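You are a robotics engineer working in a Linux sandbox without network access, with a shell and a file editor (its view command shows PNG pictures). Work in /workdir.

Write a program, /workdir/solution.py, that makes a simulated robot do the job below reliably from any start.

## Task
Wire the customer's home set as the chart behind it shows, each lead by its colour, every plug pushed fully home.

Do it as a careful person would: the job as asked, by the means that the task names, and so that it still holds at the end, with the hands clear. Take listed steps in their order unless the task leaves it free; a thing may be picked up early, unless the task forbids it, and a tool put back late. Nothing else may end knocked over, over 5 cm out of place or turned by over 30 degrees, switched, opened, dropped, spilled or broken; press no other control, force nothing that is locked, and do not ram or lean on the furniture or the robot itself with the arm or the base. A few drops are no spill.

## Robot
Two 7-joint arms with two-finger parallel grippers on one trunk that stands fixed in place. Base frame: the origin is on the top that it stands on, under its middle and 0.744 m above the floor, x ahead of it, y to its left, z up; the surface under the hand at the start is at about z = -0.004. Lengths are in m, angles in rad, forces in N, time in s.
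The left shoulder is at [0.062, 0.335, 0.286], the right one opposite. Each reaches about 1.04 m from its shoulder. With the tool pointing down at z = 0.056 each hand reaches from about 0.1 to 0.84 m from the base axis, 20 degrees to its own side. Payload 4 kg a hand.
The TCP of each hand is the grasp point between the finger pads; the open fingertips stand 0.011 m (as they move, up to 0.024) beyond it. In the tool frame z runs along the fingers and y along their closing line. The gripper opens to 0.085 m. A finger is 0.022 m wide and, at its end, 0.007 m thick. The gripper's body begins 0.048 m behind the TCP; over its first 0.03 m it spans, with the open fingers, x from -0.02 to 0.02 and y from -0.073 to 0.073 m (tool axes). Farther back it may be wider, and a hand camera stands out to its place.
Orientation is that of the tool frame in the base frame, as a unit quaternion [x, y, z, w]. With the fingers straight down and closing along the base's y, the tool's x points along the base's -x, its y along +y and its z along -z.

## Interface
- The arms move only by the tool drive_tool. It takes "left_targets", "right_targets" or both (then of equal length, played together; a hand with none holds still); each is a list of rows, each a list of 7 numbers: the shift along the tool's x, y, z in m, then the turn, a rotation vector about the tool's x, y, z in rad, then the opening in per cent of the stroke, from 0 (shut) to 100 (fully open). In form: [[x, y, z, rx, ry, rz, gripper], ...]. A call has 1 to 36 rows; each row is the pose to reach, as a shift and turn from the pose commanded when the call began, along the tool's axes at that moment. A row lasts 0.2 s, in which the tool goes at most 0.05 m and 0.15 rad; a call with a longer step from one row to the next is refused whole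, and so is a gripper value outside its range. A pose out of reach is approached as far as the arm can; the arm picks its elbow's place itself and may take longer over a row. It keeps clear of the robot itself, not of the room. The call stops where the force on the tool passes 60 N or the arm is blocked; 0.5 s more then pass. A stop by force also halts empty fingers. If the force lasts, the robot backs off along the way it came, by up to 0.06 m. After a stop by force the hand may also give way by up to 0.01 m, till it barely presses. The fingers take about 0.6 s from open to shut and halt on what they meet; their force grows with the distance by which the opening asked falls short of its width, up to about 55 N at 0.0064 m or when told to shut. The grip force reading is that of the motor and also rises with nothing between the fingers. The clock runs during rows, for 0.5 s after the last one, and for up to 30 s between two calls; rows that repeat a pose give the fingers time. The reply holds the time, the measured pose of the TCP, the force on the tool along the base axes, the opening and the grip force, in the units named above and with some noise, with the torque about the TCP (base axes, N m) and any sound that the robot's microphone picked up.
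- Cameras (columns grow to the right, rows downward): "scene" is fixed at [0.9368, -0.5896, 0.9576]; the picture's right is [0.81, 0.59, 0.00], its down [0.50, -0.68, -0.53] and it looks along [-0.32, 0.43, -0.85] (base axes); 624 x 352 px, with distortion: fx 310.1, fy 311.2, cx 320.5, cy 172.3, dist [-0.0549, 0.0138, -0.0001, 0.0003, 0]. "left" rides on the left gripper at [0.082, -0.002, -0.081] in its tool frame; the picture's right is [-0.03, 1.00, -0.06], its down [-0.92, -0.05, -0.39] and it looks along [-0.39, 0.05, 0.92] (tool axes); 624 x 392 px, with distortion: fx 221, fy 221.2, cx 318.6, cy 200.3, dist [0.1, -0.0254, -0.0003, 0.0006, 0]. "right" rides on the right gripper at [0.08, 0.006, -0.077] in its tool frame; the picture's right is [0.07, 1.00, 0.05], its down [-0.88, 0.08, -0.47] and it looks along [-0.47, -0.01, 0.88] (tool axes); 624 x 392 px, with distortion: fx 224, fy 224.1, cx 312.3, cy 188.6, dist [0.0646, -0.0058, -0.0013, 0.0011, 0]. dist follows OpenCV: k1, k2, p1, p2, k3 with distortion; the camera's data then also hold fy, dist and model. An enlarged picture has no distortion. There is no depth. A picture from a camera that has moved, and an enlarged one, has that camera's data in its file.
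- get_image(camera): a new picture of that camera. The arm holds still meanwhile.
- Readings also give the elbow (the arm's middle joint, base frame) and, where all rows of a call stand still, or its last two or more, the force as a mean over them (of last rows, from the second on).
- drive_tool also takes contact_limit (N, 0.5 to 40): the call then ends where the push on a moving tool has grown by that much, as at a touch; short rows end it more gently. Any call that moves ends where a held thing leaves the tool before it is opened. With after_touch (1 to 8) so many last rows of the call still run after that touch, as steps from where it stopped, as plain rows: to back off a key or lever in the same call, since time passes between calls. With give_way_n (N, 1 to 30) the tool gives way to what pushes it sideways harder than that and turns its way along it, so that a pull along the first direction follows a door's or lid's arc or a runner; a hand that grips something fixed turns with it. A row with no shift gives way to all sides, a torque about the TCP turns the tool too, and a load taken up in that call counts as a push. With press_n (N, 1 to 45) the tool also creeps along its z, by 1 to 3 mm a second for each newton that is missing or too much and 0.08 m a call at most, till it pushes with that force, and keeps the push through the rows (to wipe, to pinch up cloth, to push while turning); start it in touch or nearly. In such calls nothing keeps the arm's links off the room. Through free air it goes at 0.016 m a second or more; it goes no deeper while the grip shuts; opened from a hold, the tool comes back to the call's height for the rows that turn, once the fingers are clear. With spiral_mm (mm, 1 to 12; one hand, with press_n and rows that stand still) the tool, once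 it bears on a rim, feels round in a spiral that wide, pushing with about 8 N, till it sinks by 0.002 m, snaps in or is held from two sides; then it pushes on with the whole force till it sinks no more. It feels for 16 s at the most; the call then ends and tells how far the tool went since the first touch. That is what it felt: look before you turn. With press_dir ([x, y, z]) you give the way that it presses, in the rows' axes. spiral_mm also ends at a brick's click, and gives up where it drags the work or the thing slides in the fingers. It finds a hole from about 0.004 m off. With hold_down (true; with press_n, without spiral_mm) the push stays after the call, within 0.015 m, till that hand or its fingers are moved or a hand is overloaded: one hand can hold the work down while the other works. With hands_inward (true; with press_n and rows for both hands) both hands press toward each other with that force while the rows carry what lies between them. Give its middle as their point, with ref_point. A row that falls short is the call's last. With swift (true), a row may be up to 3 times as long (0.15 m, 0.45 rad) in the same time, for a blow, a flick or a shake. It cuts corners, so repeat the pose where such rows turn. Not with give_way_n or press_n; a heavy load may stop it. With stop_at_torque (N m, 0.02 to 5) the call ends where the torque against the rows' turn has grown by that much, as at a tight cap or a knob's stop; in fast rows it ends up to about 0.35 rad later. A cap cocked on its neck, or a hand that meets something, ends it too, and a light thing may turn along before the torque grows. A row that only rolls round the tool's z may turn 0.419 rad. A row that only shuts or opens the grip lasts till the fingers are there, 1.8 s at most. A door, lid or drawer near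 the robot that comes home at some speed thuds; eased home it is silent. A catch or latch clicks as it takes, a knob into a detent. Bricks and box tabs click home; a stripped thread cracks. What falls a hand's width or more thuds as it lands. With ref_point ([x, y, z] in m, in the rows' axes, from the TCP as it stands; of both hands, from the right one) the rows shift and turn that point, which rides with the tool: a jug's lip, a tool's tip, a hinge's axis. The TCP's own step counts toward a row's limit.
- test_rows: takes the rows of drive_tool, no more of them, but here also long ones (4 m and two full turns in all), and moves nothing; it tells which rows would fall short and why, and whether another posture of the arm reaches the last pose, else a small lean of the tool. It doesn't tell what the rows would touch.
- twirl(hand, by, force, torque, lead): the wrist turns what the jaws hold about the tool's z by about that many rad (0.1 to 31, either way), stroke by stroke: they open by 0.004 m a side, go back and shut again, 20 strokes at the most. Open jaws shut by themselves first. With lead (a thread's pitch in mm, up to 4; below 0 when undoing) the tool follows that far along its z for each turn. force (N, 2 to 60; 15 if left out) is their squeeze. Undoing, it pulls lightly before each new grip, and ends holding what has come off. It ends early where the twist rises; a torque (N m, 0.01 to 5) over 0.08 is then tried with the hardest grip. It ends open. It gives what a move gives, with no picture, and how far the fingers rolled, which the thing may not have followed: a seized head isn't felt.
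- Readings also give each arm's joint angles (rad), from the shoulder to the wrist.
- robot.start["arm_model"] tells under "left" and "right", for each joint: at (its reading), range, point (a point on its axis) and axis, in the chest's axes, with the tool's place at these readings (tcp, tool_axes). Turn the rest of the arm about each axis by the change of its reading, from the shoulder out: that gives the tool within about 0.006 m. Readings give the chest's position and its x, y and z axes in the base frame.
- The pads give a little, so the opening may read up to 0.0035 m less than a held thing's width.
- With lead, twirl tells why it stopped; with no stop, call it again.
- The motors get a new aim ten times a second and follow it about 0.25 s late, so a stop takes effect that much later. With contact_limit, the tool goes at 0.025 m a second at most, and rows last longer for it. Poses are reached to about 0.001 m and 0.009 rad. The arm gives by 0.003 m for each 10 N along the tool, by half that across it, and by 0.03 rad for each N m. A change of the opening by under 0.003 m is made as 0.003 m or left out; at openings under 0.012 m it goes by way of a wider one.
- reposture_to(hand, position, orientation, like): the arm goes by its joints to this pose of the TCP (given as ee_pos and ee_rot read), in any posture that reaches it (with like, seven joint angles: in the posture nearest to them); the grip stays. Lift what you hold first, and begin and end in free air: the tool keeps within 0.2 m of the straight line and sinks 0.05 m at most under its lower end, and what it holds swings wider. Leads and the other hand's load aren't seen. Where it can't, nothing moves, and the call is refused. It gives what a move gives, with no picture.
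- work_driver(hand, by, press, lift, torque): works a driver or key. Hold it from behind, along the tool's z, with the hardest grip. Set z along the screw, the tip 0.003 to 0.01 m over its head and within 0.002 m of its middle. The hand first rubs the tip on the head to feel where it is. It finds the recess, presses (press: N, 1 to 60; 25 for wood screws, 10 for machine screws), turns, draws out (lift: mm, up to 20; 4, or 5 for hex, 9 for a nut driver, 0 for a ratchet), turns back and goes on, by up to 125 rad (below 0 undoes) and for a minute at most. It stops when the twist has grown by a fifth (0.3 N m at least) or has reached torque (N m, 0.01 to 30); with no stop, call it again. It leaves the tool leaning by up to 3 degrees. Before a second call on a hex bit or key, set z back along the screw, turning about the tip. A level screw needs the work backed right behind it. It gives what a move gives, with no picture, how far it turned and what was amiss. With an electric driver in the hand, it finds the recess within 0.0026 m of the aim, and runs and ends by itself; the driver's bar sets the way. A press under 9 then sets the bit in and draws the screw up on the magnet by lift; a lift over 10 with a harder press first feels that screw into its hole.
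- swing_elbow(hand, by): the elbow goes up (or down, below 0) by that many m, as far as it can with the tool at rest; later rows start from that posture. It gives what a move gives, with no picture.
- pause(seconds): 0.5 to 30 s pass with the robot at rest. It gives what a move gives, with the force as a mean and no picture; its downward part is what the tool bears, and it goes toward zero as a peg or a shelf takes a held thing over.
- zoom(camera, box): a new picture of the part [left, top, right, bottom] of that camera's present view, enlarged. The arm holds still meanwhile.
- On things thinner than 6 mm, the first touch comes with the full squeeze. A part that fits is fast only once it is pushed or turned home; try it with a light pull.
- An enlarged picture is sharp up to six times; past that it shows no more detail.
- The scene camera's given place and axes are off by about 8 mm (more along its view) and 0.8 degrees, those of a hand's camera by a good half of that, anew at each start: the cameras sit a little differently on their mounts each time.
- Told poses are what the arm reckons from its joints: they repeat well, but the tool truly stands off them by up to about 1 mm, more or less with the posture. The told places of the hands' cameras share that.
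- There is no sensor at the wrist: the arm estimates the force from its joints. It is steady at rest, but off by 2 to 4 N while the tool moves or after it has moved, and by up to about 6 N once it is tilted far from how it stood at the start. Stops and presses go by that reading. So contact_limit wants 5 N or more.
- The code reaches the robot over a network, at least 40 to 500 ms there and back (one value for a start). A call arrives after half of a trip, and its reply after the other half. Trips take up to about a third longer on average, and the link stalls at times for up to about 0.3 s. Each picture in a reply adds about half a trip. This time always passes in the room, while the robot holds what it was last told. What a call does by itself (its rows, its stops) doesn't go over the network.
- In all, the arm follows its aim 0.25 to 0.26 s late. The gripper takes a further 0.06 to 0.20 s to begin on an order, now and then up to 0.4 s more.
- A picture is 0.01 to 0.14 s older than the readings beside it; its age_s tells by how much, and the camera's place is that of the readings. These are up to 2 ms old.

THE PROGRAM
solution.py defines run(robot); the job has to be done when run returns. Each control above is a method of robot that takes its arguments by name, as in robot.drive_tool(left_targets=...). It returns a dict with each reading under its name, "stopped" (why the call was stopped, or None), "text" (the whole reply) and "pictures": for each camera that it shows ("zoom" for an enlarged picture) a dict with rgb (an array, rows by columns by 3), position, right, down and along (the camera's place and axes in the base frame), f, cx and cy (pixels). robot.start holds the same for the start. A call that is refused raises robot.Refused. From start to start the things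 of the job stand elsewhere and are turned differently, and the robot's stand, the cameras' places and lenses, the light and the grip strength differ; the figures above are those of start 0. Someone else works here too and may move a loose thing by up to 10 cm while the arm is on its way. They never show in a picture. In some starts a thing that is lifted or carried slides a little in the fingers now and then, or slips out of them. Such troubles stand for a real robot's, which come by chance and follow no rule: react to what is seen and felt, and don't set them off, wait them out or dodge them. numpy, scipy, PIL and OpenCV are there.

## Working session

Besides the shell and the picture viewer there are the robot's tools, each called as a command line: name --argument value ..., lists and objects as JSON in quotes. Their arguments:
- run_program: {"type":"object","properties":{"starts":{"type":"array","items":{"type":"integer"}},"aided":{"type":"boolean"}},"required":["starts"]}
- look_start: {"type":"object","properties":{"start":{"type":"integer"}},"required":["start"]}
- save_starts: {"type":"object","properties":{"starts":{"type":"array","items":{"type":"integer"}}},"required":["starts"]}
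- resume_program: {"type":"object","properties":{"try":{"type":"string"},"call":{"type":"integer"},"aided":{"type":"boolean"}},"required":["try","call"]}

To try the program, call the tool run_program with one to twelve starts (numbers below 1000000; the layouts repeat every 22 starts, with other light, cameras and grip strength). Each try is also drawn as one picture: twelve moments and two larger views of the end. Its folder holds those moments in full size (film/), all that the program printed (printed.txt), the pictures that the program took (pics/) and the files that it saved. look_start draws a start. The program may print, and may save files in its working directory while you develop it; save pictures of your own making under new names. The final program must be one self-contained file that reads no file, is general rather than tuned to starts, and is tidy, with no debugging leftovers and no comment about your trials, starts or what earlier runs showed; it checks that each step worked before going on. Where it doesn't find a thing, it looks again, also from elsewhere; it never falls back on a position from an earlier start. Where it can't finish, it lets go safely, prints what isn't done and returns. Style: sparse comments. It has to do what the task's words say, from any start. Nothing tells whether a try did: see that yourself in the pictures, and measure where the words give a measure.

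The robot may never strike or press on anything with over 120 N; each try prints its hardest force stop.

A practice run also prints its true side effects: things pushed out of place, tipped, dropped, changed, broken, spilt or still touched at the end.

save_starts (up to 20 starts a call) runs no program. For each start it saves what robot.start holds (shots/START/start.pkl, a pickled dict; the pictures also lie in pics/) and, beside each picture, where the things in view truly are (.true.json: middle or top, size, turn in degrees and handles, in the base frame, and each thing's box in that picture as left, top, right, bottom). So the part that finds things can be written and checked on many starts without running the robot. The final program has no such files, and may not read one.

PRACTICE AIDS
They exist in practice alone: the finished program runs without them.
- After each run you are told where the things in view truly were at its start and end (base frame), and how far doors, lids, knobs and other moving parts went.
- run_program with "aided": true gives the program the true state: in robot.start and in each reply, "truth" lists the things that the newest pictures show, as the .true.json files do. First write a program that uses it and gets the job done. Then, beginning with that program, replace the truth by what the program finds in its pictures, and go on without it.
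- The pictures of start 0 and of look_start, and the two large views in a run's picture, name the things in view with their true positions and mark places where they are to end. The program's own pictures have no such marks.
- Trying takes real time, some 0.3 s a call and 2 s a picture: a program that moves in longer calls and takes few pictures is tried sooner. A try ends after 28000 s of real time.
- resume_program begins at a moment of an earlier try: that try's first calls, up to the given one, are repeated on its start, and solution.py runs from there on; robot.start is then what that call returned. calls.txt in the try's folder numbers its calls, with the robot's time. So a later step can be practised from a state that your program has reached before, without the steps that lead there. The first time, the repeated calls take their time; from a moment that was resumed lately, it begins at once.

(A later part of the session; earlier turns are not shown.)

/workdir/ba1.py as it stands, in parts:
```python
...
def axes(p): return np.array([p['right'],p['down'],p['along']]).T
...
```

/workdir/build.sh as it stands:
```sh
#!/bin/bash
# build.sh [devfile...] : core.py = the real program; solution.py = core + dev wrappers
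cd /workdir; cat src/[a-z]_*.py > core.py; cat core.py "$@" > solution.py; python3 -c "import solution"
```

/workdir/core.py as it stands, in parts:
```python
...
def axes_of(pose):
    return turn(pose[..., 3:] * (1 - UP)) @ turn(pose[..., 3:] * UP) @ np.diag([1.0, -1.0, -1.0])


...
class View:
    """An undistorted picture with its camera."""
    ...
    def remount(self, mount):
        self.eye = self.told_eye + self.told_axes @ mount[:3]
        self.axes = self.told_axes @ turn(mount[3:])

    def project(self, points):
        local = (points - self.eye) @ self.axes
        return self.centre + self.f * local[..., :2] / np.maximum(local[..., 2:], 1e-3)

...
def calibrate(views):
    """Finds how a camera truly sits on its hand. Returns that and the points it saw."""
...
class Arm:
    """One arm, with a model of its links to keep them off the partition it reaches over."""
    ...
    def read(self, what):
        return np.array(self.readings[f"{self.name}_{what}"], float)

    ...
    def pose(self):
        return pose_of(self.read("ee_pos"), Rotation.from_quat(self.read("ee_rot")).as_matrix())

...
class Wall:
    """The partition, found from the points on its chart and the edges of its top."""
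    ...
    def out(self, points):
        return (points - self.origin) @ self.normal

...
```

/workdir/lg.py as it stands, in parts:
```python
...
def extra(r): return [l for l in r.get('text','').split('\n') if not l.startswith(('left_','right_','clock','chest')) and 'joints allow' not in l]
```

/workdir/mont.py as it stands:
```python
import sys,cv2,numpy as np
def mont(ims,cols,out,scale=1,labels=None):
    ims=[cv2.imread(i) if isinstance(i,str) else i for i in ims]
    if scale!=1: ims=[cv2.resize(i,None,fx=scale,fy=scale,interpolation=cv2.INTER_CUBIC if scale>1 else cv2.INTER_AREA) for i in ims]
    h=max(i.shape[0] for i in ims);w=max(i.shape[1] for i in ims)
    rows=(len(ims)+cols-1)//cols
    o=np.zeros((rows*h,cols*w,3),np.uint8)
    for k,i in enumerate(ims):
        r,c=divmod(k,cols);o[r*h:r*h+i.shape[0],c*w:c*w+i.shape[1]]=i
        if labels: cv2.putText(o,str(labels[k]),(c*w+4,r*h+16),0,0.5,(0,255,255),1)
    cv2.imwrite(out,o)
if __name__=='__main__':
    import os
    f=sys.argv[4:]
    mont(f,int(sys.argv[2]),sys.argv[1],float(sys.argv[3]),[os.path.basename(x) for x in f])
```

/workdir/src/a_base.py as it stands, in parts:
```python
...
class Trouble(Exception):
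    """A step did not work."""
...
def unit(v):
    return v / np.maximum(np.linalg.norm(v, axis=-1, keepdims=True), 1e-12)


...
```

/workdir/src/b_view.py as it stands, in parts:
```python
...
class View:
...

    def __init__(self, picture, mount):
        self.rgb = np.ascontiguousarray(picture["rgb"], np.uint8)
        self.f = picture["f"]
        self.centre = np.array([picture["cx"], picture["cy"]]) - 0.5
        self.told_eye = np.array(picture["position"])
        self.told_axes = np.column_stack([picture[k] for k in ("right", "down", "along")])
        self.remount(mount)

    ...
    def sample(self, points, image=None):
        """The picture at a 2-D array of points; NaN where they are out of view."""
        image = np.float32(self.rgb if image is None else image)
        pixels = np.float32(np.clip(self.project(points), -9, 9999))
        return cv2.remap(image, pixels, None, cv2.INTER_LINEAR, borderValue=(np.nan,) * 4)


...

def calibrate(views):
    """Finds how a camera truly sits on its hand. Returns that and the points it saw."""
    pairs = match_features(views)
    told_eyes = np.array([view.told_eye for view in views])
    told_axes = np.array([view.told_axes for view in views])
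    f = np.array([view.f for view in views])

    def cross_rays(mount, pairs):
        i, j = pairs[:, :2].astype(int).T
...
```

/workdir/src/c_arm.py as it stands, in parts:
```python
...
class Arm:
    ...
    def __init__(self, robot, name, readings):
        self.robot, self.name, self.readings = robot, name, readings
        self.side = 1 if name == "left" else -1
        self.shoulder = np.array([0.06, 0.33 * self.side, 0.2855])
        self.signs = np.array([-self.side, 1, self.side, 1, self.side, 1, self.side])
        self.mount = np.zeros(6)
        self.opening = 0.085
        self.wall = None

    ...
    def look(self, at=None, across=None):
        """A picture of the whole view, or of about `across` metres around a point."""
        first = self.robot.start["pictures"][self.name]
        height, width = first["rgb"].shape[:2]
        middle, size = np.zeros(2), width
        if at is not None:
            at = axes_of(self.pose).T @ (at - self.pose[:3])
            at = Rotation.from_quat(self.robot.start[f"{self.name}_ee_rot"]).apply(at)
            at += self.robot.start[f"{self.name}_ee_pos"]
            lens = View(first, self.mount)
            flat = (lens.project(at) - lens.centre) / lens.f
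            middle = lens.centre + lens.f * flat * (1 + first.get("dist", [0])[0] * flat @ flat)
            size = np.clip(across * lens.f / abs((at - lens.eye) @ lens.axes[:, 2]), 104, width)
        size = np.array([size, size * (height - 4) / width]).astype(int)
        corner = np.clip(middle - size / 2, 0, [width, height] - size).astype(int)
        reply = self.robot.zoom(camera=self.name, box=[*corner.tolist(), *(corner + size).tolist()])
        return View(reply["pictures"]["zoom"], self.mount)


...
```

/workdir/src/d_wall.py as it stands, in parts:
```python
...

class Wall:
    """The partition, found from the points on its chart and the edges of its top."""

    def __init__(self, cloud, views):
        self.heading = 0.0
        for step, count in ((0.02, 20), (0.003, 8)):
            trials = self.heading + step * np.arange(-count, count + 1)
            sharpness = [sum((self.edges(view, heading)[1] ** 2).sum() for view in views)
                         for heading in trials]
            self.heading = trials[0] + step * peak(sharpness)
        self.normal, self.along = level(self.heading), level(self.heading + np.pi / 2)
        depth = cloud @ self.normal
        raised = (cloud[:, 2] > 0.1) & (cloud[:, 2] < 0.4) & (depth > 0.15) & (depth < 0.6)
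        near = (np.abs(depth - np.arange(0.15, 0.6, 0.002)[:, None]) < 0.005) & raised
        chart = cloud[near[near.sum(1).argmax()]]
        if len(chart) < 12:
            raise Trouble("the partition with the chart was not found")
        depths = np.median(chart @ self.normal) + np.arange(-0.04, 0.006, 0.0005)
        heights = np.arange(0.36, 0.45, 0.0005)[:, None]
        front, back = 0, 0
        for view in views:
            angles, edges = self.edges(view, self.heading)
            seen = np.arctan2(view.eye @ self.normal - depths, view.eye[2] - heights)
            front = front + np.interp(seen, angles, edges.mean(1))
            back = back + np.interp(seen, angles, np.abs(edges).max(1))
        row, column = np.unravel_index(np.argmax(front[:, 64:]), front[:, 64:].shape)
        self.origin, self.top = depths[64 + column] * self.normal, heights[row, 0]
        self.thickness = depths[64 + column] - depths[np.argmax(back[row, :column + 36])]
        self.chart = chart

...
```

run_program --starts '[11,12,13,14,15,16,17,18,19,20,21]' --aided true

```text
start 11: the program ran to its end; ended at 101 s after 86 calls; force stops 0; side effects: none; picture: runs/014_start11/film.png
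truly, at the start (base frame, m): green lead middle [0.756, -0.45, -0.004]; green plug middle [0.637, -0.486, 0.0], turned 94.0 degrees; green plug middle [0.658, -0.381, 0.0], turned 68.0 degrees; black lead middle [0.715, -0.529, -0.004]; black plug middle [0.645, -0.574, -0.001], turned 87.0 degrees; black plug middle [0.576, -0.474, -0.001], turned 64.0 degrees; red lead middle [0.775, -0.146, -0.004]; red plug middle [0.681, -0.151, 0.0], turned 76.0 degrees; red plug middle [0.654, -0.115, 0.0], turned 95.0 degrees; yellow lead middle [0.878, -0.035, -0.004]; yellow plug middle [0.743, -0.042, 0.0], turned 90.0 degrees; yellow plug middle [0.799, -0.001, 0.0], turned 97.0 degrees; blue lead middle [0.719, -0.24, -0.003]; blue plug middle [0.624, -0.302, 0.0], turned 136.0 degrees; blue plug middle [0.644, -0.303, 0.0], turned 146.0 degrees; white lead middle [0.825, 0.225, -0.004]
truly, at the end (base frame, m): green lead middle [0.756, -0.45, -0.004]; green plug middle [0.637, -0.486, 0.0], turned 94.0 degrees; green plug middle [0.658, -0.381, 0.0], turned 68.0 degrees; black lead middle [0.715, -0.529, -0.004]; black plug middle [0.645, -0.574, -0.001], turned 87.0 degrees; black plug middle [0.576, -0.474, -0.001], turned 64.0 degrees; red lead middle [0.775, -0.146, -0.004]; red plug middle [0.681, -0.151, 0.0], turned 76.0 degrees; red plug middle [0.654, -0.115, 0.0], turned 95.0 degrees; yellow lead middle [0.878, -0.035, -0.004]; yellow plug middle [0.743, -0.042, 0.0], turned 90.0 degrees; yellow plug middle [0.799, -0.001, 0.0], turned 97.0 degrees; blue lead middle [0.719, -0.24, -0.003]; blue plug middle [0.624, -0.302, 0.0], turned 136.0 degrees; blue plug middle [0.644, -0.303, 0.0], turned 146.0 degrees; white lead middle [0.825, 0.225, -0.004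]

start 12: the program ran to its end; ended at 94 s after 87 calls; force stops 0; side effects: none; picture: runs/014_start12/film.png
truly, at the start (base frame, m): green lead middle [0.79, -0.54, -0.003]; green plug middle [0.687, -0.474, 0.001], turned 50.0 degrees; green plug middle [0.733, -0.452, 0.001], turned 45.0 degrees; black lead middle [0.65, -0.742, -0.003]; black plug middle [0.538, -0.742, 0.0], turned 61.0 degrees; black plug middle [0.577, -0.627, 0.0], turned 43.0 degrees; red lead middle [0.807, -0.241, -0.003]; red plug middle [0.698, -0.299, 0.001], turned 103.0 degrees; red plug middle [0.706, -0.242, 0.001], turned 116.0 degrees; yellow lead middle [0.858, -0.131, -0.003]; yellow plug middle [0.791, -0.123, 0.001], turned 53.0 degrees; yellow plug middle [0.739, -0.044, 0.001], turned 61.0 degrees; blue lead middle [0.724, -0.405, -0.003]; blue plug middle [0.609, -0.434, 0.001], turned 65.0 degrees; blue plug middle [0.632, -0.383, 0.001], turned 65.0 degrees; white lead middle [0.857, -0.021, -0.003]
truly, at the end (base frame, m): green lead middle [0.79, -0.54, -0.003]; green plug middle [0.687, -0.474, 0.001], turned 50.0 degrees; green plug middle [0.733, -0.452, 0.001], turned 45.0 degrees; black lead middle [0.65, -0.742, -0.003]; black plug middle [0.538, -0.742, 0.0], turned 61.0 degrees; black plug middle [0.577, -0.627, 0.0], turned 43.0 degrees; red lead middle [0.807, -0.241, -0.003]; red plug middle [0.698, -0.299, 0.001], turned 103.0 degrees; red plug middle [0.706, -0.242, 0.001], turned 116.0 degrees; yellow lead middle [0.858, -0.131, -0.003]; yellow plug middle [0.791, -0.123, 0.001], turned 53.0 degrees; yellow plug middle [0.739, -0.044, 0.001], turned 61.0 degrees; blue lead middle [0.724, -0.405, -0.003]; blue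 plug middle [0.609, -0.434, 0.001], turned 65.0 degrees; blue plug middle [0.632, -0.383, 0.001], turned 65.0 degrees; white lead middle [0.857, -0.021, -0.003]

start 13: the program ran to its end; ended at 110 s after 88 calls; force stops 0; side effects: none; picture: runs/014_start13/film.png
truly, at the start (base frame, m): green lead middle [0.818, -0.48, 0.004]; green plug middle [0.718, -0.53, 0.006], turned 106.0 degrees; green plug middle [0.703, -0.478, 0.007], turned 96.0 degrees; black lead middle [0.683, -0.66, 0.002]; black plug middle [0.538, -0.667, 0.006], turned 85.0 degrees; black plug middle [0.642, -0.55, 0.006], turned 47.0 degrees; red lead middle [0.758, -0.222, 0.003]; red plug middle [0.656, -0.272, 0.006], turned 102.0 degrees; red plug middle [0.645, -0.218, 0.006], turned 100.0 degrees; yellow lead middle [0.792, -0.164, 0.003]; yellow plug middle [0.686, -0.157, 0.007], turned 70.0 degrees; yellow plug middle [0.689, -0.108, 0.006], turned 74.0 degrees; blue lead middle [0.772, -0.425, 0.006]; blue plug middle [0.694, -0.374, 0.006], turned 33.0 degrees; blue plug middle [0.697, -0.338, 0.006], turned 49.0 degrees; white lead middle [0.818, -0.044, 0.002]
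truly, at the end (base frame, m): green lead middle [0.818, -0.48, 0.004]; green plug middle [0.718, -0.53, 0.006], turned 106.0 degrees; green plug middle [0.703, -0.478, 0.007], turned 96.0 degrees; black lead middle [0.683, -0.66, 0.002]; black plug middle [0.538, -0.667, 0.006], turned 85.0 degrees; black plug middle [0.642, -0.55, 0.006], turned 47.0 degrees; red lead middle [0.758, -0.222, 0.003]; red plug middle [0.656, -0.272, 0.006], turned 102.0 degrees; red plug middle [0.645, -0.218, 0.006], turned 100.0 degrees; yellow lead middle [0.792, -0.164, 0.003]; yellow plug middle [0.686, -0.157, 0.007], turned 70.0 degrees; yellow plug middle [0.689, -0.108, 0.006], turned 74.0 degrees; blue lead middle [0.772, -0.425, 0.006]; blue plug middle [0.694, -0.374, 0.006], turned 33.0 degrees; blue plug middle [0.697, -0.338, 0.006], turned 49.0 degrees; white lead middle [0.818, -0.044, 0.002]

start 14: the program ran to its end; ended at 85 s after 87 calls; force stops 0; side effects: none; picture: runs/014_start14/film.png
truly, at the start (base frame, m): green lead middle [0.776, -0.153, -0.003]; green plug middle [0.712, -0.239, 0.0], turned 126.0 degrees; green plug middle [0.655, -0.176, 0.0], turned 102.0 degrees; black lead middle [0.854, -0.427, -0.003]; black plug middle [0.762, -0.411, 0.0], turned 73.0 degrees; black plug middle [0.74, -0.392, 0.0], turned 77.0 degrees; red lead middle [0.782, 0.021, -0.003]; red plug middle [0.646, -0.004, 0.0], turned 86.0 degrees; red plug middle [0.706, 0.076, 0.0], turned 104.0 degrees; yellow lead middle [0.754, 0.117, -0.001]; yellow plug middle [0.638, 0.139, 0.0], turned 74.0 degrees; yellow plug middle [0.666, 0.166, 0.0], turned 74.0 degrees; blue lead middle [0.735, -0.016, -0.001]; blue plug middle [0.706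, -0.133, 0.0], turned 167.0 degrees; blue plug middle [0.674, -0.094, 0.001], turned 163.0 degrees; white lead middle [0.789, 0.42, -0.003]
truly, at the end (base frame, m): green lead middle [0.776, -0.153, -0.003]; green plug middle [0.712, -0.239, 0.0], turned 126.0 degrees; green plug middle [0.655, -0.176, 0.0], turned 102.0 degrees; black lead middle [0.854, -0.427, -0.003]; black plug middle [0.762, -0.411, 0.0], turned 73.0 degrees; black plug middle [0.74, -0.392, 0.0], turned 77.0 degrees; red lead middle [0.782, 0.021, -0.003]; red plug middle [0.646, -0.004, 0.0], turned 86.0 degrees; red plug middle [0.706, 0.076, 0.0], turned 104.0 degrees; yellow lead middle [0.754, 0.117, -0.001]; yellow plug middle [0.638, 0.139, 0.0], turned 74.0 degrees; yellow plug middle [0.666, 0.166, 0.0], turned 74.0 degrees; blue lead middle [0.735, -0.016, -0.001]; blue plug middle [0.706, -0.133, 0.0], turned 167.0 degrees; blue plug middle [0.674, -0.094, 0.001], turned 163.0 degrees; white lead middle [0.789, 0.42, -0.003]

start 15: the program ran to its end; ended at 90 s after 86 calls; force stops 0; side effects: none; picture: runs/014_start15/film.png
truly, at the start (base frame, m): green lead middle [0.773, -0.524, -0.006]; green plug middle [0.664, -0.461, -0.004], turned 52.0 degrees; green plug middle [0.726, -0.433, -0.003], turned 48.0 degrees; black lead middle [0.707, -0.598, -0.005]; black plug middle [0.587, -0.655, -0.004], turned 110.0 degrees; black plug middle [0.615, -0.568, -0.004], turned 110.0 degrees; red lead middle [0.775, -0.302, -0.008]; red plug middle [0.681, -0.222, -0.004], turned 18.0 degrees; red plug middle [0.802, -0.175, -0.004], turned 6.0 degrees; yellow lead middle [0.853, -0.116, -0.006]; yellow plug middle [0.743, -0.072, -0.004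], turned 56.0 degrees; yellow plug middle [0.784, -0.036, -0.004], turned 58.0 degrees; blue lead middle [0.742, -0.411, -0.008]; blue plug middle [0.63, -0.397, -0.004], turned 69.0 degrees; blue plug middle [0.65, -0.345, -0.004], turned 69.0 degrees; white lead middle [0.88, -0.033, -0.007]
truly, at the end (base frame, m): green lead middle [0.773, -0.524, -0.006]; green plug middle [0.664, -0.461, -0.004], turned 52.0 degrees; green plug middle [0.726, -0.433, -0.003], turned 48.0 degrees; black lead middle [0.707, -0.598, -0.005]; black plug middle [0.587, -0.655, -0.004], turned 110.0 degrees; black plug middle [0.615, -0.568, -0.004], turned 110.0 degrees; red lead middle [0.775, -0.302, -0.008]; red plug middle [0.681, -0.222, -0.004], turned 18.0 degrees; red plug middle [0.802, -0.175, -0.004], turned 6.0 degrees; yellow lead middle [0.853, -0.116, -0.006]; yellow plug middle [0.743, -0.072, -0.004], turned 56.0 degrees; yellow plug middle [0.784, -0.036, -0.004], turned 58.0 degrees; blue lead middle [0.742, -0.411, -0.008]; blue plug middle [0.63, -0.397, -0.004], turned 69.0 degrees; blue plug middle [0.65, -0.345, -0.004], turned 69.0 degrees; white lead middle [0.88, -0.033, -0.007]

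start 16: the program ran to its end; ended at 90 s after 87 calls; force stops 0; side effects: none; picture: runs/014_start16/film.png
truly, at the start (base frame, m): green lead middle [0.855, -0.338, -0.004]; green plug middle [0.726, -0.284, 0.0], turned 81.0 degrees; green plug middle [0.805, -0.287, 0.0], turned 62.0 degrees; black lead middle [0.796, -0.426, -0.004]; black plug middle [0.698, -0.501, 0.0], turned 117.0 degrees; black plug middle [0.683, -0.412, 0.0], turned 107.0 degrees; red lead middle [0.815, -0.019, -0.004]; red plug middle [0.685, -0.092, 0.0], turned 89.0 degrees; red plug middle [0.741, 0.014, 0.0], turned 97.0 degrees; yellow lead middle [0.864, 0.162, -0.004]; yellow plug middle [0.796, 0.101, 0.0], turned 101.0 degrees; yellow plug middle [0.726, 0.173, 0.0], turned 86.0 degrees; blue lead middle [0.814, -0.087, -0.002]; blue plug middle [0.78, -0.151, 0.0], turned 107.0 degrees; blue plug middle [0.709, -0.174, 0.0], turned 139.0 degrees; white lead middle [0.764, 0.249, -0.004]
truly, at the end (base frame, m): green lead middle [0.855, -0.338, -0.004]; green plug middle [0.726, -0.284, 0.0], turned 81.0 degrees; green plug middle [0.805, -0.287, 0.0], turned 62.0 degrees; black lead middle [0.796, -0.426, -0.004]; black plug middle [0.698, -0.501, 0.0], turned 117.0 degrees; black plug middle [0.683, -0.412, 0.0], turned 107.0 degrees; red lead middle [0.815, -0.019, -0.004]; red plug middle [0.685, -0.092, 0.0], turned 89.0 degrees; red plug middle [0.741, 0.014, 0.0], turned 97.0 degrees; yellow lead middle [0.864, 0.162, -0.004]; yellow plug middle [0.796, 0.101, 0.0], turned 101.0 degrees; yellow plug middle [0.726, 0.173, 0.0], turned 86.0 degrees; blue lead middle [0.814, -0.087, -0.002]; blue plug middle [0.78, -0.151, 0.0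], turned 107.0 degrees; blue plug middle [0.709, -0.174, 0.0], turned 139.0 degrees; white lead middle [0.764, 0.249, -0.004]

start 17: the program ran to its end; ended at 86 s after 85 calls; force stops 0; side effects: none; picture: runs/014_start17/film.png
truly, at the start (base frame, m): green lead middle [0.819, -0.306, -0.004]; green plug middle [0.688, -0.351, 0.0], turned 102.0 degrees; green plug middle [0.736, -0.24, 0.0], turned 80.0 degrees; black lead middle [0.885, -0.496, -0.004]; black plug middle [0.756, -0.531, -0.001], turned 94.0 degrees; black plug middle [0.797, -0.453, -0.001], turned 84.0 degrees; red lead middle [0.861, -0.019, -0.001]; red plug middle [0.759, -0.087, 0.0], turned 105.0 degrees; red plug middle [0.746, 0.008, 0.0], turned 99.0 degrees; yellow lead middle [0.767, 0.005, -0.004]; yellow plug middle [0.654, -0.004, 0.0], turned 80.0 degrees; yellow plug middle [0.663, 0.051, 0.0], turned 80.0 degrees; blue lead middle [0.9, -0.103, -0.002]; blue plug middle [0.816, -0.172, 0.0], turned 107.0 degrees; blue plug middle [0.793, -0.128, 0.0], turned 96.0 degrees; white lead middle [0.816, 0.179, -0.004]
truly, at the end (base frame, m): green lead middle [0.819, -0.306, -0.004]; green plug middle [0.688, -0.351, 0.0], turned 102.0 degrees; green plug middle [0.736, -0.24, 0.0], turned 80.0 degrees; black lead middle [0.885, -0.496, -0.004]; black plug middle [0.756, -0.531, -0.001], turned 94.0 degrees; black plug middle [0.797, -0.453, -0.001], turned 84.0 degrees; red lead middle [0.861, -0.019, -0.001]; red plug middle [0.759, -0.087, 0.0], turned 105.0 degrees; red plug middle [0.746, 0.008, 0.0], turned 99.0 degrees; yellow lead middle [0.767, 0.005, -0.004]; yellow plug middle [0.654, -0.004, 0.0], turned 80.0 degrees;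 yellow plug middle [0.663, 0.051, 0.0], turned 80.0 degrees; blue lead middle [0.9, -0.103, -0.002]; blue plug middle [0.816, -0.172, 0.0], turned 107.0 degrees; blue plug middle [0.793, -0.128, 0.0], turned 96.0 degrees; white lead middle [0.816, 0.179, -0.004]

start 18: the program ran to its end; ended at 90 s after 87 calls; force stops 0; side effects: none; picture: runs/014_start18/film.png
truly, at the start (base frame, m): green lead middle [0.895, -0.245, -0.005]; green plug middle [0.79, -0.292, -0.002], turned 103.0 degrees; green plug middle [0.794, -0.228, 0.0], turned 101.0 degrees; black lead middle [0.795, -0.346, -0.006]; black plug middle [0.682, -0.348, -0.002], turned 77.0 degrees; black plug middle [0.694, -0.293, -0.002], turned 77.0 degrees; red lead middle [0.774, -0.125, -0.006]; red plug middle [0.682, -0.087, -0.002], turned 50.0 degrees; red plug middle [0.685, -0.053, -0.002], turned 70.0 degrees; yellow lead middle [0.811, 0.108, -0.006]; yellow plug middle [0.688, 0.167, -0.002], turned 57.0 degrees; yellow plug middle [0.757, 0.17, -0.002], turned 71.0 degrees; blue lead middle [0.773, -0.159, -0.004]; blue plug middle [0.701, -0.24, -0.002], turned 149.0 degrees; blue plug middle [0.66, -0.188, -0.002], turned 126.0 degrees; white lead middle [0.787, 0.276, -0.006]
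truly, at the end (base frame, m): green lead middle [0.895, -0.245, -0.005]; green plug middle [0.79, -0.292, -0.002], turned 103.0 degrees; green plug middle [0.794, -0.228, 0.0], turned 101.0 degrees; black lead middle [0.795, -0.346, -0.006]; black plug middle [0.682, -0.348, -0.002], turned 77.0 degrees; black plug middle [0.694, -0.293, -0.002], turned 77.0 degrees; red lead middle [0.774, -0.125, -0.006]; red plug middle [0.682, -0.087, -0.002], turned 50.0 degrees; red plug middle [0.685, -0.053, -0.002], turned 70.0 degrees; yellow lead middle [0.811, 0.108, -0.006]; yellow plug middle [0.688, 0.167, -0.002], turned 57.0 degrees; yellow plug middle [0.757, 0.17, -0.002], turned 71.0 degrees; blue lead middle [0.773, -0.159, -0.004]; blue plug middle [0.701, -0.24, -0.002], turned 149.0 degrees; blue plug middle [0.66, -0.188, -0.002], turned 126.0 degrees; white lead middle [0.787, 0.276, -0.006]

start 19: the program ran to its end; ended at 87 s after 86 calls; force stops 0; side effects: none; picture: runs/014_start19/film.png
truly, at the start (base frame, m): green lead middle [0.804, -0.404, 0.0]; green plug middle [0.677, -0.433, 0.003], turned 82.0 degrees; green plug middle [0.721, -0.314, 0.003], turned 78.0 degrees; black lead middle [0.739, -0.508, 0.001]; black plug middle [0.617, -0.579, 0.003], turned 113.0 degrees; black plug middle [0.649, -0.464, 0.003], turned 104.0 degrees; red lead middle [0.841, -0.051, 0.001]; red plug middle [0.741, -0.098, 0.004], turned 101.0 degrees; red plug middle [0.727, -0.047, 0.003], turned 100.0 degrees; yellow lead middle [0.768, 0.123, 0.0]; yellow plug middle [0.663, 0.084, 0.003], turned 134.0 degrees; yellow plug middle [0.695, 0.067, 0.004], turned 97.0 degrees; blue lead middle [0.827, -0.144, 0.001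]; blue plug middle [0.73, -0.209, 0.003], turned 108.0 degrees; blue plug middle [0.716, -0.152, 0.003], turned 109.0 degrees; white lead middle [0.824, 0.163, 0.001]
truly, at the end (base frame, m): green lead middle [0.804, -0.404, 0.0]; green plug middle [0.677, -0.433, 0.003], turned 82.0 degrees; green plug middle [0.721, -0.314, 0.003], turned 78.0 degrees; black lead middle [0.739, -0.508, 0.001]; black plug middle [0.617, -0.579, 0.003], turned 113.0 degrees; black plug middle [0.649, -0.464, 0.003], turned 104.0 degrees; red lead middle [0.841, -0.051, 0.001]; red plug middle [0.741, -0.098, 0.004], turned 101.0 degrees; red plug middle [0.727, -0.047, 0.003], turned 100.0 degrees; yellow lead middle [0.768, 0.123, 0.0]; yellow plug middle [0.663, 0.084, 0.003], turned 134.0 degrees; yellow plug middle [0.695, 0.067, 0.004], turned 97.0 degrees; blue lead middle [0.827, -0.144, 0.001]; blue plug middle [0.73, -0.209, 0.003], turned 108.0 degrees; blue plug middle [0.716, -0.152, 0.003], turned 109.0 degrees; white lead middle [0.824, 0.163, 0.001]

start 20: the program ran to its end; ended at 91 s after 86 calls; force stops 0; side effects: none; picture: runs/014_start20/film.png
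truly, at the start (base frame, m): green lead middle [0.917, -0.271, -0.009]; green plug middle [0.809, -0.281, 0.001], turned 72.0 degrees; green plug middle [0.815, -0.225, 0.001], turned 95.0 degrees; black lead middle [0.74, -0.415, -0.003]; black plug middle [0.632, -0.491, 0.001], turned 114.0 degrees; black plug middle [0.635, -0.384, 0.001], turned 101.0 degrees; red lead middle [0.743, -0.06, -0.003]; red plug middle [0.649, -0.026, 0.001], turned 41.0 degrees; red plug middle [0.658, 0.03, 0.001], turned 52.0 degrees; yellow lead middle [0.754, 0.14, -0.003]; yellow plug middle [0.64, 0.114, 0.001], turned 95.0 degrees; yellow plug middle [0.654, 0.171, 0.001], turned 68.0 degrees; blue lead middle [0.745, -0.188, -0.003]; blue plug middle [0.671, -0.24, 0.001], turned 49.0 degrees; blue plug middle [0.631, -0.175, 0.001], turned 78.0 degrees; white lead middle [0.773, 0.256, -0.002]
truly, at the end (base frame, m): green lead middle [0.917, -0.271, -0.009]; green plug middle [0.809, -0.281, 0.001], turned 72.0 degrees; green plug middle [0.815, -0.225, 0.001], turned 95.0 degrees; black lead middle [0.74, -0.415, -0.003]; black plug middle [0.632, -0.491, 0.001], turned 114.0 degrees; black plug middle [0.635, -0.384, 0.001], turned 101.0 degrees; red lead middle [0.743, -0.06, -0.003]; red plug middle [0.649, -0.026, 0.001], turned 41.0 degrees; red plug middle [0.658, 0.03, 0.001], turned 52.0 degrees; yellow lead middle [0.754, 0.14, -0.003]; yellow plug middle [0.64, 0.114, 0.001], turned 95.0 degrees; yellow plug middle [0.654, 0.171, 0.001], turned 68.0 degrees; blue lead middle [0.745, -0.188, -0.003]; blue plug middle [0.671, -0.24, 0.001], turned 49.0 degrees; blue plug middle [0.631, -0.175, 0.001], turned 78.0 degrees; white lead middle [0.773,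 0.256, -0.002]

start 21: the program ran to its end; ended at 92 s after 86 calls; force stops 0; side effects: none; picture: runs/014_start21/film.png
truly, at the start (base frame, m): green lead middle [0.779, -0.418, -0.006]; green plug middle [0.755, -0.545, -0.002], turned 156.0 degrees; green plug middle [0.641, -0.419, -0.002], turned 101.0 degrees; black lead middle [0.669, -0.637, -0.006]; black plug middle [0.558, -0.572, -0.002], turned 53.0 degrees; black plug middle [0.605, -0.58, -0.002], turned 75.0 degrees; red lead middle [0.858, -0.276, -0.005]; red plug middle [0.72, -0.299, -0.002], turned 93.0 degrees; red plug middle [0.783, -0.233, -0.001], turned 97.0 degrees; yellow lead middle [0.784, -0.121, -0.006]; yellow plug middle [0.668, -0.045, -0.002], turned 45.0 degrees; yellow plug middle [0.774, -0.02, -0.002], turned 34.0 degrees; blue lead middle [0.767, -0.23, -0.006]; blue plug middle [0.655, -0.253, -0.002], turned 87.0 degrees; blue plug middle [0.658, -0.197, -0.002], turned 87.0 degrees; white lead middle [0.819, 0.182, -0.006]
truly, at the end (base frame, m): green lead middle [0.779, -0.418, -0.006]; green plug middle [0.755, -0.545, -0.002], turned 156.0 degrees; green plug middle [0.641, -0.419, -0.002], turned 101.0 degrees; black lead middle [0.669, -0.637, -0.006]; black plug middle [0.558, -0.572, -0.002], turned 53.0 degrees; black plug middle [0.605, -0.58, -0.002], turned 75.0 degrees; red lead middle [0.858, -0.276, -0.005]; red plug middle [0.72, -0.299, -0.002], turned 93.0 degrees; red plug middle [0.783, -0.233, -0.001], turned 97.0 degrees; yellow lead middle [0.784, -0.121, -0.006]; yellow plug middle [0.668, -0.045, -0.002], turned 45.0 degrees; yellow plug middle [0.774, -0.02, -0.002], turned 34.0 degrees; blue lead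 middle [0.767, -0.23, -0.006]; blue plug middle [0.655, -0.253, -0.002], turned 87.0 degrees; blue plug middle [0.658, -0.197, -0.002], turned 87.0 degrees; white lead middle [0.819, 0.182, -0.006]
```

```bash
cd /workdir
cat > sv.py <<'E'
import core,lg,pickle,os,numpy as np,warnings
warnings.simplefilter('ignore'); np.set_printoptions(precision=4,suppress=True,linewidth=200)
def load(k,run='014'):
    d=f'runs/{run}_start{k}'; L=lg.read(d); st=L[0][2]; V=[]
    for n,kw,r in L:
        if n!='zoom': st=r; continue
        h=kw['camera']; v=core.View(r['pictures']['zoom'],np.zeros(6)); v.hand=h; v.truth=r.get('truth'); v.st=st
        v.pose=core.Arm(None,h,st).pose; v.opening=st[h+'_grip_width']; w=kw['box'][2]-kw['box'][0]; z=v.pose[2]
        v.kind='high' if z>0.4 else ('over' if w==624 else 'mid' if w>200 else 'plug') if z>0.2 else 'low' if w==624 else 'sock'; V.append(v)
    if not os.path.exists(d+'/cal.pkl'):
        pickle.dump({(h,a):core.calibrate([v for v in V if v.hand==h and v.kind in kinds]) for h in('left','right') for a,kinds in (('high',['high']),('all',['high','over','mid','low','sock']))},open(d+'/cal.pkl','wb'))
    C=pickle.load(open(d+'/cal.pkl','rb'))
    for v in V: v.remount(C[v.hand,'all'][0])
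    return V,C,L
if __name__=='__main__':
  for k in range(11,22):
    V,C,L=load(k); print(k,[x for n,kw,r in L if n!='zoom' for x in lg.extra(r)][:2])
    for a in('high','all'):
        for v in V: v.remount(C[v.hand,a][0])
        w=core.Wall(np.vstack([C[h,a][1] for h in('left','right')]),[v for v in V if v.kind=='high'])
        print('   %.2f d%.4f top%.4f th%.4f chart%.4f n%d'%(np.degrees(w.heading),w.origin@w.normal,w.top,w.thickness,np.median(w.out(w.chart)),len(w.chart)),*([(1000*(C[h,'high'][0]-C[h,'all'][0])).round(1) for h in('left','right')] if a=='all' else []))
E
time python3 sv.py
```

```text
11 []
   -10.72 d0.3681 top0.3920 th0.0215 chart0.0010 n287
   -10.78 d0.3693 top0.3915 th0.0220 chart0.0005 n281 [ 0.4  0.4 -2.4 -0.8 -0.4 -2. ] [ 1.2 -0.2 -0.4 -0.8 -2.3 -0.1]
12 []
   -10.87 d0.3876 top0.3895 th0.0215 chart0.0030 n616
   -10.86 d0.3883 top0.3910 th0.0210 chart0.0015 n617 [ 0.6  0.2 -1.5 -0.7 -0.7 -1.2] [-0.3 -0.7  2.1  0.2 -0.1  1.1]
13 []
   -13.38 d0.3964 top0.3990 th0.0215 chart0.0010 n365
   -13.40 d0.3968 top0.3975 th0.0215 chart0.0010 n356 [ 0.   0.8 -2.   0.1 -0.3 -0.3] [ 0.7  0.6 -1.2 -0.1 -1.5 -0.3]
14 []
   4.16 d0.3604 top0.3900 th0.0225 chart0.0025 n504
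   4.18 d0.3611 top0.3900 th0.0225 chart0.0015 n508 [ 0.3  0.5 -0.4  0.4 -0.4 -0.9] [-0.2  0.3 -0.4 -0.2  0.3  1.5]
15 []
   -9.38 d0.3872 top0.3890 th0.0215 chart0.0020 n411
   -9.39 d0.3879 top0.3870 th0.0215 chart0.0015 n410 [-0.1  1.1 -2.4  0.2  0.6 -1. ] [-0.3  1.1 -2.   0.1  0.   0.6]
16 []
   4.41 d0.3715 top0.3885 th0.0215 chart0.0025 n285
   4.47 d0.3707 top0.3900 th0.0210 chart0.0025 n281 [ 0.3 -0.7  1.7 -0.2 -0.6  0.4] [ 0.2 -0.7  1.8 -0.1 -0.9  1.8]
17 []
   5.75 d0.3529 top0.3915 th0.0225 chart0.0025 n354
   5.73 d0.3537 top0.3885 th0.0225 chart0.0025 n351 [ 0.2  0.9 -1.6  0.4  0.3 -1.5] [ 0.   2.2 -4.8  0.4 -0.8  0.3]
18 []
   -4.17 d0.3681 top0.3885 th0.0225 chart0.0040 n576
   -4.19 d0.3690 top0.3865 th0.0220 chart0.0035 n575 [ 0.1  1.5 -2.9  0.4  0.3 -1.3] [-0.2  1.5 -2.4  0.5 -0.6  2.3]
19 []
   -8.66 d0.3644 top0.3950 th0.0215 chart0.0020 n547
   -8.63 d0.3671 top0.3935 th0.0220 chart0.0005 n549 [ 0.2  1.5 -4.6 -0.5 -0.6 -0.2] [ 0.1  1.  -2.3  0.  -0.9  1.2]
20 []
   3.40 d0.3200 top0.3880 th0.0230 chart0.0030 n510
   3.43 d0.3219 top0.3900 th0.0220 chart0.0015 n511 [ 0.  -0.4  0.7 -0.2 -0.5  1.6] [ 0.2  0.5 -1.7 -0.1 -0.2 -0.7]
21 []
   -11.22 d0.3762 top0.3835 th0.0220 chart0.0030 n429
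   -11.16 d0.3779 top0.3875 th0.0220 chart0.0005 n431 [-0.2  0.3 -0.4  0.3  0.1  0.6] [-0.  -1.3  3.1 -0.3 -0.6  1.3]
real	2m21.749s
user	2m54.791s
sys	0m4.180s
```

```bash
cd /workdir && cat > t5.py <<'E'
from sv import *
from core import *
from mont import mont
ims=[]
for k in (11,14,20):
    V,C,L=load(k)
    for h in('left','right'):
        W=[v for v in V if v.hand==h and v.kind=='high']; v=W[0]; w=v.opening
        im=np.uint8(np.mean([u.rgb for u in W],0))[...,::-1]
        P=v.project(v.pose[:3]+np.array([[x,sg*(w/2+a),z] for sg in (1,-1) for x,a in ((0.011,0),(0.011,0.0075),(-0.011,0)) for z in (0.011,-0.0265)])@axes_of(v.pose).T)
        c=np.int32(P.mean(0))-[140,70]; im=cv2.resize(im[c[1]:c[1]+140,c[0]:c[0]+280],None,fx=2.2,fy=2.2,interpolation=cv2.INTER_CUBIC)
        for u in (P-c+0.5)*2.2-0.5: cv2.circle(im,tuple(np.int32(u*16)),25,(0,255,0),-1,cv2.LINE_AA,4)
        ims.append(im)
W=[v for v in V if v.hand=='right' and v.kind=='high']
ims+=[W[i].rgb[...,::-1] for i in (0,1,2)]
mont(ims,3,'v/a.png')
E
python3 t5.py
```

```text
(no output)
```

View /workdir/v/a.png

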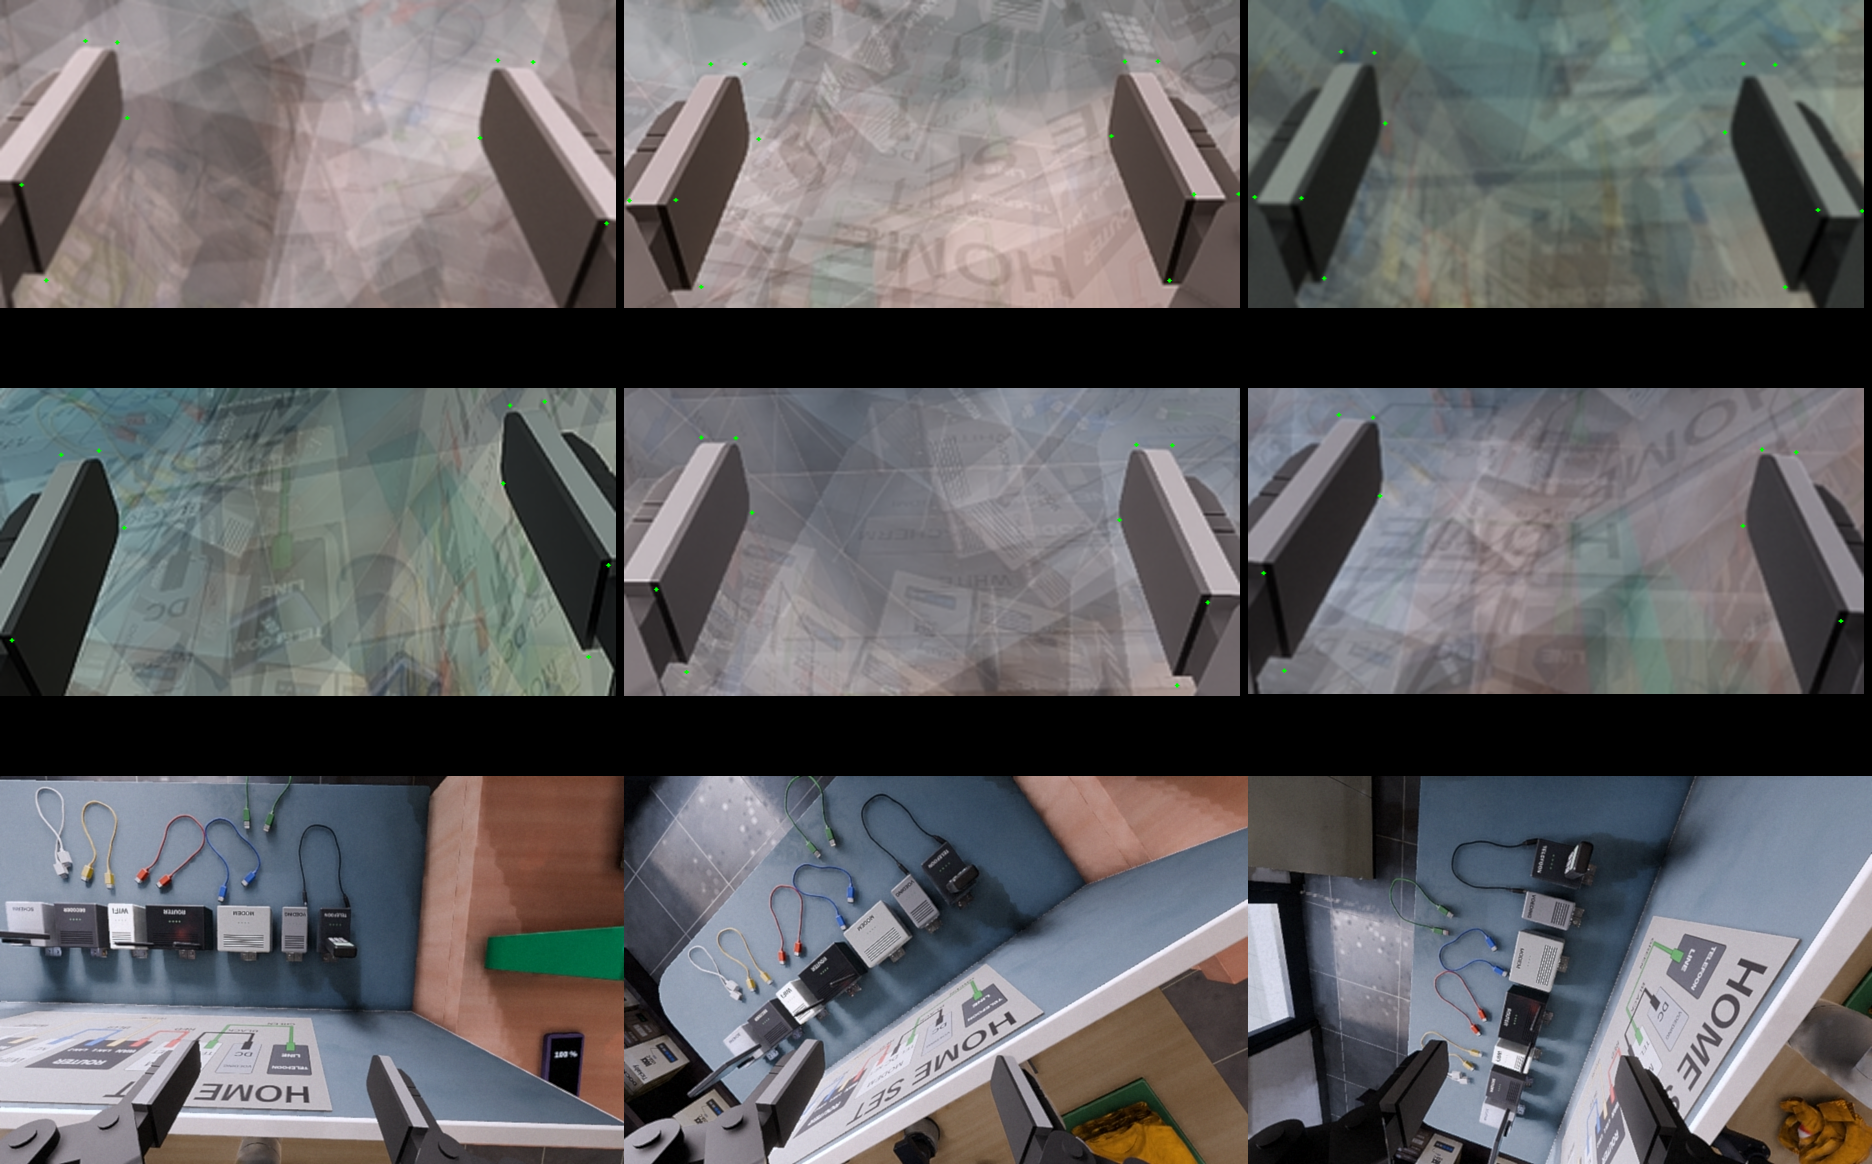

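```bash
cd /workdir && python3 - <<'E'
p='src/b_view.py'; s=open(p).read()
s=s.replace('''    def __init__(self, picture, mount):
        self.rgb''','''    def __init__(self, picture, mount, hand=None, opening=None):
        self.hand, self.opening = hand, opening
        self.rgb''')
s=s.replace('''def calibrate(views):''','''def locate_pads(views):
    """Where the point between the open finger pads lies in the camera's axes."""
    view, tool = views[0], axes_of(views[0].hand)
    edges = np.array([[[-11, 0, -35], [-11, 0, -4]], [[11, 7.5, -36], [11, 7.5, -4]],
                      [[11, 2, -37.5], [11, 7, -37.5]], [[-7, 0, 0], [7, 0, 0]],
                      [[10, 1.5, -1], [10, 6.5, -1]]]) / 1000
    edges += [0, view.opening / 2, finger_reach(view.opening)]
    edges = view.hand[:3] + np.vstack([edges, edges * [1, -1, 1]]) @ tool.T
    normals = unit(view.project(edges[:, 1]) - view.project(edges[:, 0]))[:, ::-1] * [1, -1]
    points = np.linspace(edges[:, 0], edges[:, 1], 12)
    grey = np.mean([np.log(v.rgb.mean(2) + 10) for v in views if v.f == view.f], 0)
    slope = np.dstack([ndimage.gaussian_filter(grey, 0.8, order) for order in ((0, 1), (1, 0))])
    shift = np.zeros(3)
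    for step, across, along in ((0.0005, 7, 24), (0.0001, 4, 6)):
        trials = np.mgrid[-across:across + 1, -across:across + 1, -along:along + 1]
        trials = shift + step * trials.reshape(3, -1).T @ tool.T
        seen = view.sample(trials[:, None] + points.reshape(-1, 3), slope)
        strength = np.abs((seen.reshape(-1, *points.shape[:2], 2).mean(1) * normals).sum(2))
        shift = trials[np.nanargmax(np.sqrt(strength + 0.01).sum(1))]
    return (view.hand[:3] + shift - view.eye) @ view.axes


def calibrate(views):''')
a=s.index("    mount = np.zeros(6)\n    for gate"); 
s=s[:a]+'''    def misfit(mount):
        views[0].remount(mount)
        tcp = (views[0].hand[:3] - views[0].eye) @ views[0].axes
        return np.r_[cross_rays(mount, pairs[good])[0] / 0.3, mount / 0.01,
                     np.repeat([(tcp - seen) / 0.0002 for seen in pads], 30)]

    mount, pads = np.zeros(6), []
    for gate in (8, 4, 2, 1.2, 1):
        miss, depth, spread, points = cross_rays(mount, pairs)
        good = (np.abs(miss) < gate) & (depth > 0.14) & (depth < 3)
        if good.sum() < 40:
            raise Trouble("a hand camera shows too little to be calibrated")
        mount = least_squares(misfit, mount, loss="soft_l1", x_scale=0.01).x
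        for view in views:
            view.remount(mount)
        if 1 < gate <= 2:
            pads = [locate_pads(views)]
    return mount, points[good & (spread > 0.015)]


'''
open(p,'w').write(s)
p='src/a_base.py'; s=open(p).read()
s+='''def finger_reach(opening):
    """How far the fingertips stand beyond the TCP; they swing on a parallel linkage."""
    return np.sqrt(0.0575 ** 2 - (opening / 2 - 0.0057) ** 2) - 0.0332


'''
open(p,'w').write(s)
p='src/c_arm.py'; s=open(p).read()
s=s.replace('''return View(reply["pictures"]["zoom"], self.mount)''','''return View(reply["pictures"]["zoom"], self.mount, self.pose, self.read("grip_width"))''')
open(p,'w').write(s)
p='src/d_wall.py'; s=open(p).read()
s=s.replace('''        self.origin, self.top = depths[64 + column] * self.normal, heights[row, 0]
''','''        row = min(row + round(WALL_CAP / 0.0005), len(heights) - 1)
        self.origin, self.top = depths[64 + column] * self.normal, heights[row, 0]
''').replace("class Wall:","WALL_CAP = 0.006\n\n\nclass Wall:")
open(p,'w').write(s)
s=open('sv.py').read()
s=s.replace("v.hand=h;","v.arm=h;").replace("v.hand==h","v.arm==h").replace("C[v.hand","C[v.arm").replace("v.pose=core","v.hand=v.pose=core")
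s=s.replace("""        print('   %.2f d%.4f top%.4f""","""        X=np.vstack([C[h,a][1] for h in('left','right')]); tz=np.mean([o['centre'][2]-o['size'][1]/2 for o in L[0][2]['truth'] if 'plug' in o['name'] and o['tilt']>88]); print('   cable %.4f top %.4f'%(np.median(X[(w.out(X)>0.3)&(abs(X[:,2])<0.04),2])-tz,w.top-tz),end='')
        print('   %.2f d%.4f top%.4f""").replace("V,C,L=load(k); print(k,[x for n,kw,r in L if n!='zoom' for x in lg.extra(r)][:2])","V,C,L=load(k)")
open('sv.py','w').write(s)
E
./build.sh; rm runs/014*/cal.pkl; export OMP_NUM_THREADS=1; time python3 sv.py
```

```text
   cable 0.0073 top 0.4046   -10.70 d0.3692 top0.3980 th0.0175 chart-0.0010 n283
   cable 0.0067 top 0.4031   -10.81 d0.3682 top0.3965 th0.0175 chart0.0010 n288 [-0.2  0.   0.  -0.2  0.8 -3.2] [ 1.2 -0.2 -0.1 -0.9 -2.5 -0.6]
   cable 0.0106 top 0.4056   -10.84 d0.3890 top0.4000 th0.0180 chart-0.0010 n605
   cable 0.0086 top 0.4056   -10.85 d0.3891 top0.4000 th0.0185 chart-0.0000 n613 [-0.1  0.1  0.1  0.1  0.4 -1.8] [ 1.2 -0.4 -1.8 -2.3 -2.3  1.4]
   cable 0.0104 top 0.4029   -13.37 d0.3960 top0.4025 th0.0185 chart0.0005 n355
   cable 0.0077 top 0.4029   -13.43 d0.3959 top0.4025 th0.0185 chart0.0010 n358 [-0.1  0.  -0.1 -0.1  0.1 -1.9] [ 0.2 -0.1 -0.2 -0.8 -0.6 -0.5]
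   cable 0.0077 top 0.4008   4.18 d0.3597 top0.3950 th0.0180 chart0.0030 n504
   cable 0.0076 top 0.3998   4.19 d0.3590 top0.3940 th0.0185 chart0.0035 n507 [-0.   0.1  0.   0.3 -0.  -0. ] [ 0.1 -0.4 -0.1 -1.6 -0.7  0.5]
   cable 0.0108 top 0.4049   -9.37 d0.3880 top0.3945 th0.0175 chart0.0010 n409
   cable 0.0093 top 0.4034   -9.39 d0.3875 top0.3930 th0.0175 chart0.0015 n409 [-0.2 -0.  -0.2 -0.1  0.6 -1.3] [ 0.  -0.1 -0.  -0.6 -0.3  0.6]
   cable 0.0092 top 0.4019   4.42 d0.3707 top0.3955 th0.0180 chart0.0020 n286
   cable 0.0078 top 0.4019   4.48 d0.3704 top0.3955 th0.0175 chart0.0020 n281 [ 0.1 -0.  -0.1 -0.1 -0.4  0.8] [ 0.2 -0.2 -0.1 -1.  -0.6  1.4]
   cable 0.0077 top 0.4011   5.80 d0.3527 top0.3945 th0.0180 chart0.0025 n353
   cable 0.0072 top 0.4006   5.73 d0.3527 top0.3940 th0.0175 chart0.0030 n351 [ 0.1 -0.1 -0.2 -0.2  0.3 -1.6] [ 0.4 -0.1 -0.3 -0.5 -0.9 -0.9]
   cable 0.0075 top 0.3999   -4.18 d0.3681 top0.3915 th0.0180 chart0.0040 n562
   cable 0.0070 top 0.4014   -4.19 d0.3692 top0.3930 th0.0180 chart0.0030 n575 [-0.1  0.1  0.1  0.3  0.6 -0.9] [ 0.3 -0.1 -0.1 -0.4 -1.3  1.5]
   cable 0.0082 top 0.4039   -8.67 d0.3658 top0.4005 th0.0170 chart0.0015 n549
   cable 0.0076 top 0.4034   -8.63 d0.3659 top0.4000 th0.0170 chart0.0015 n545 [ 0.   0.1 -0.   0.1 -0.1 -0.2] [ 0.2 -0.   0.  -0.1 -0.9  1.6]
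   cable 0.0085 top 0.4019   3.37 d0.3209 top0.3970 th0.0165 chart0.0020 n513
   cable 0.0071 top 0.4019   3.42 d0.3212 top0.3970 th0.0175 chart0.0015 n513 [ 0.2 -0.2 -0.2 -0.7 -0.9  1.5] [-0.1  0.1  0.   0.1  0.1  0.3]
   cable 0.0090 top 0.4039   -11.23 d0.3773 top0.3955 th0.0175 chart0.0005 n404
   cable 0.0079 top 0.4044   -11.16 d0.3778 top0.3960 th0.0175 chart-0.0000 n430 [-0.1 -0.1 -0.1  0.   0.1  0.1] [-0.5 -0.6 -0.3 -1.7  0.3  2.3]
real	2m41.587s
user	3m7.530s
sys	0m4.636s
```

```bash
cd /workdir && cat > t5.py <<'E'
from sv import *
from core import *
from mont import mont
ims=[]
for k,h in ((11,'right'),(12,'right'),(14,'left')):
    V,C,L=load(k)
    for a in('high','all'):
        W=[v for v in V if v.arm==h and v.kind=='high']; v=W[0]; v.remount(C[h,a][0]); w=v.opening
        im=np.uint8(np.mean([u.rgb for u in W],0))[...,::-1]
        e=np.array([[[-11, 0, -35], [-11, 0, -4]], [[11, 7.5, -36], [11, 7.5, -4]],[[11, 2, -37.5], [11, 7, -37.5]], [[-7, 0, 0], [7, 0, 0]],[[10, 1.5, -1], [10, 6.5, -1]]]) / 1000+[0,w/2,finger_reach(w)]
        for sg in(1,-1):
            P=v.project(v.pose[:3]+(np.linspace(e[:,0],e[:,1],4).reshape(-1,3)*[1,sg,1])@axes_of(v.pose).T)
            c=np.int32(P.mean(0))-[40,50]; o=cv2.resize(im[c[1]:c[1]+120,c[0]:c[0]+80],None,fx=4,fy=4,interpolation=cv2.INTER_CUBIC)
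            for u in (P-c+0.5)*4-0.5: cv2.circle(o,tuple(np.int32(u*16)),20,(0,255,0),-1,cv2.LINE_AA,4)
            ims.append(o)
mont(ims,6,'v/a.png')
E
python3 t5.py
```

```text
(no output)
```

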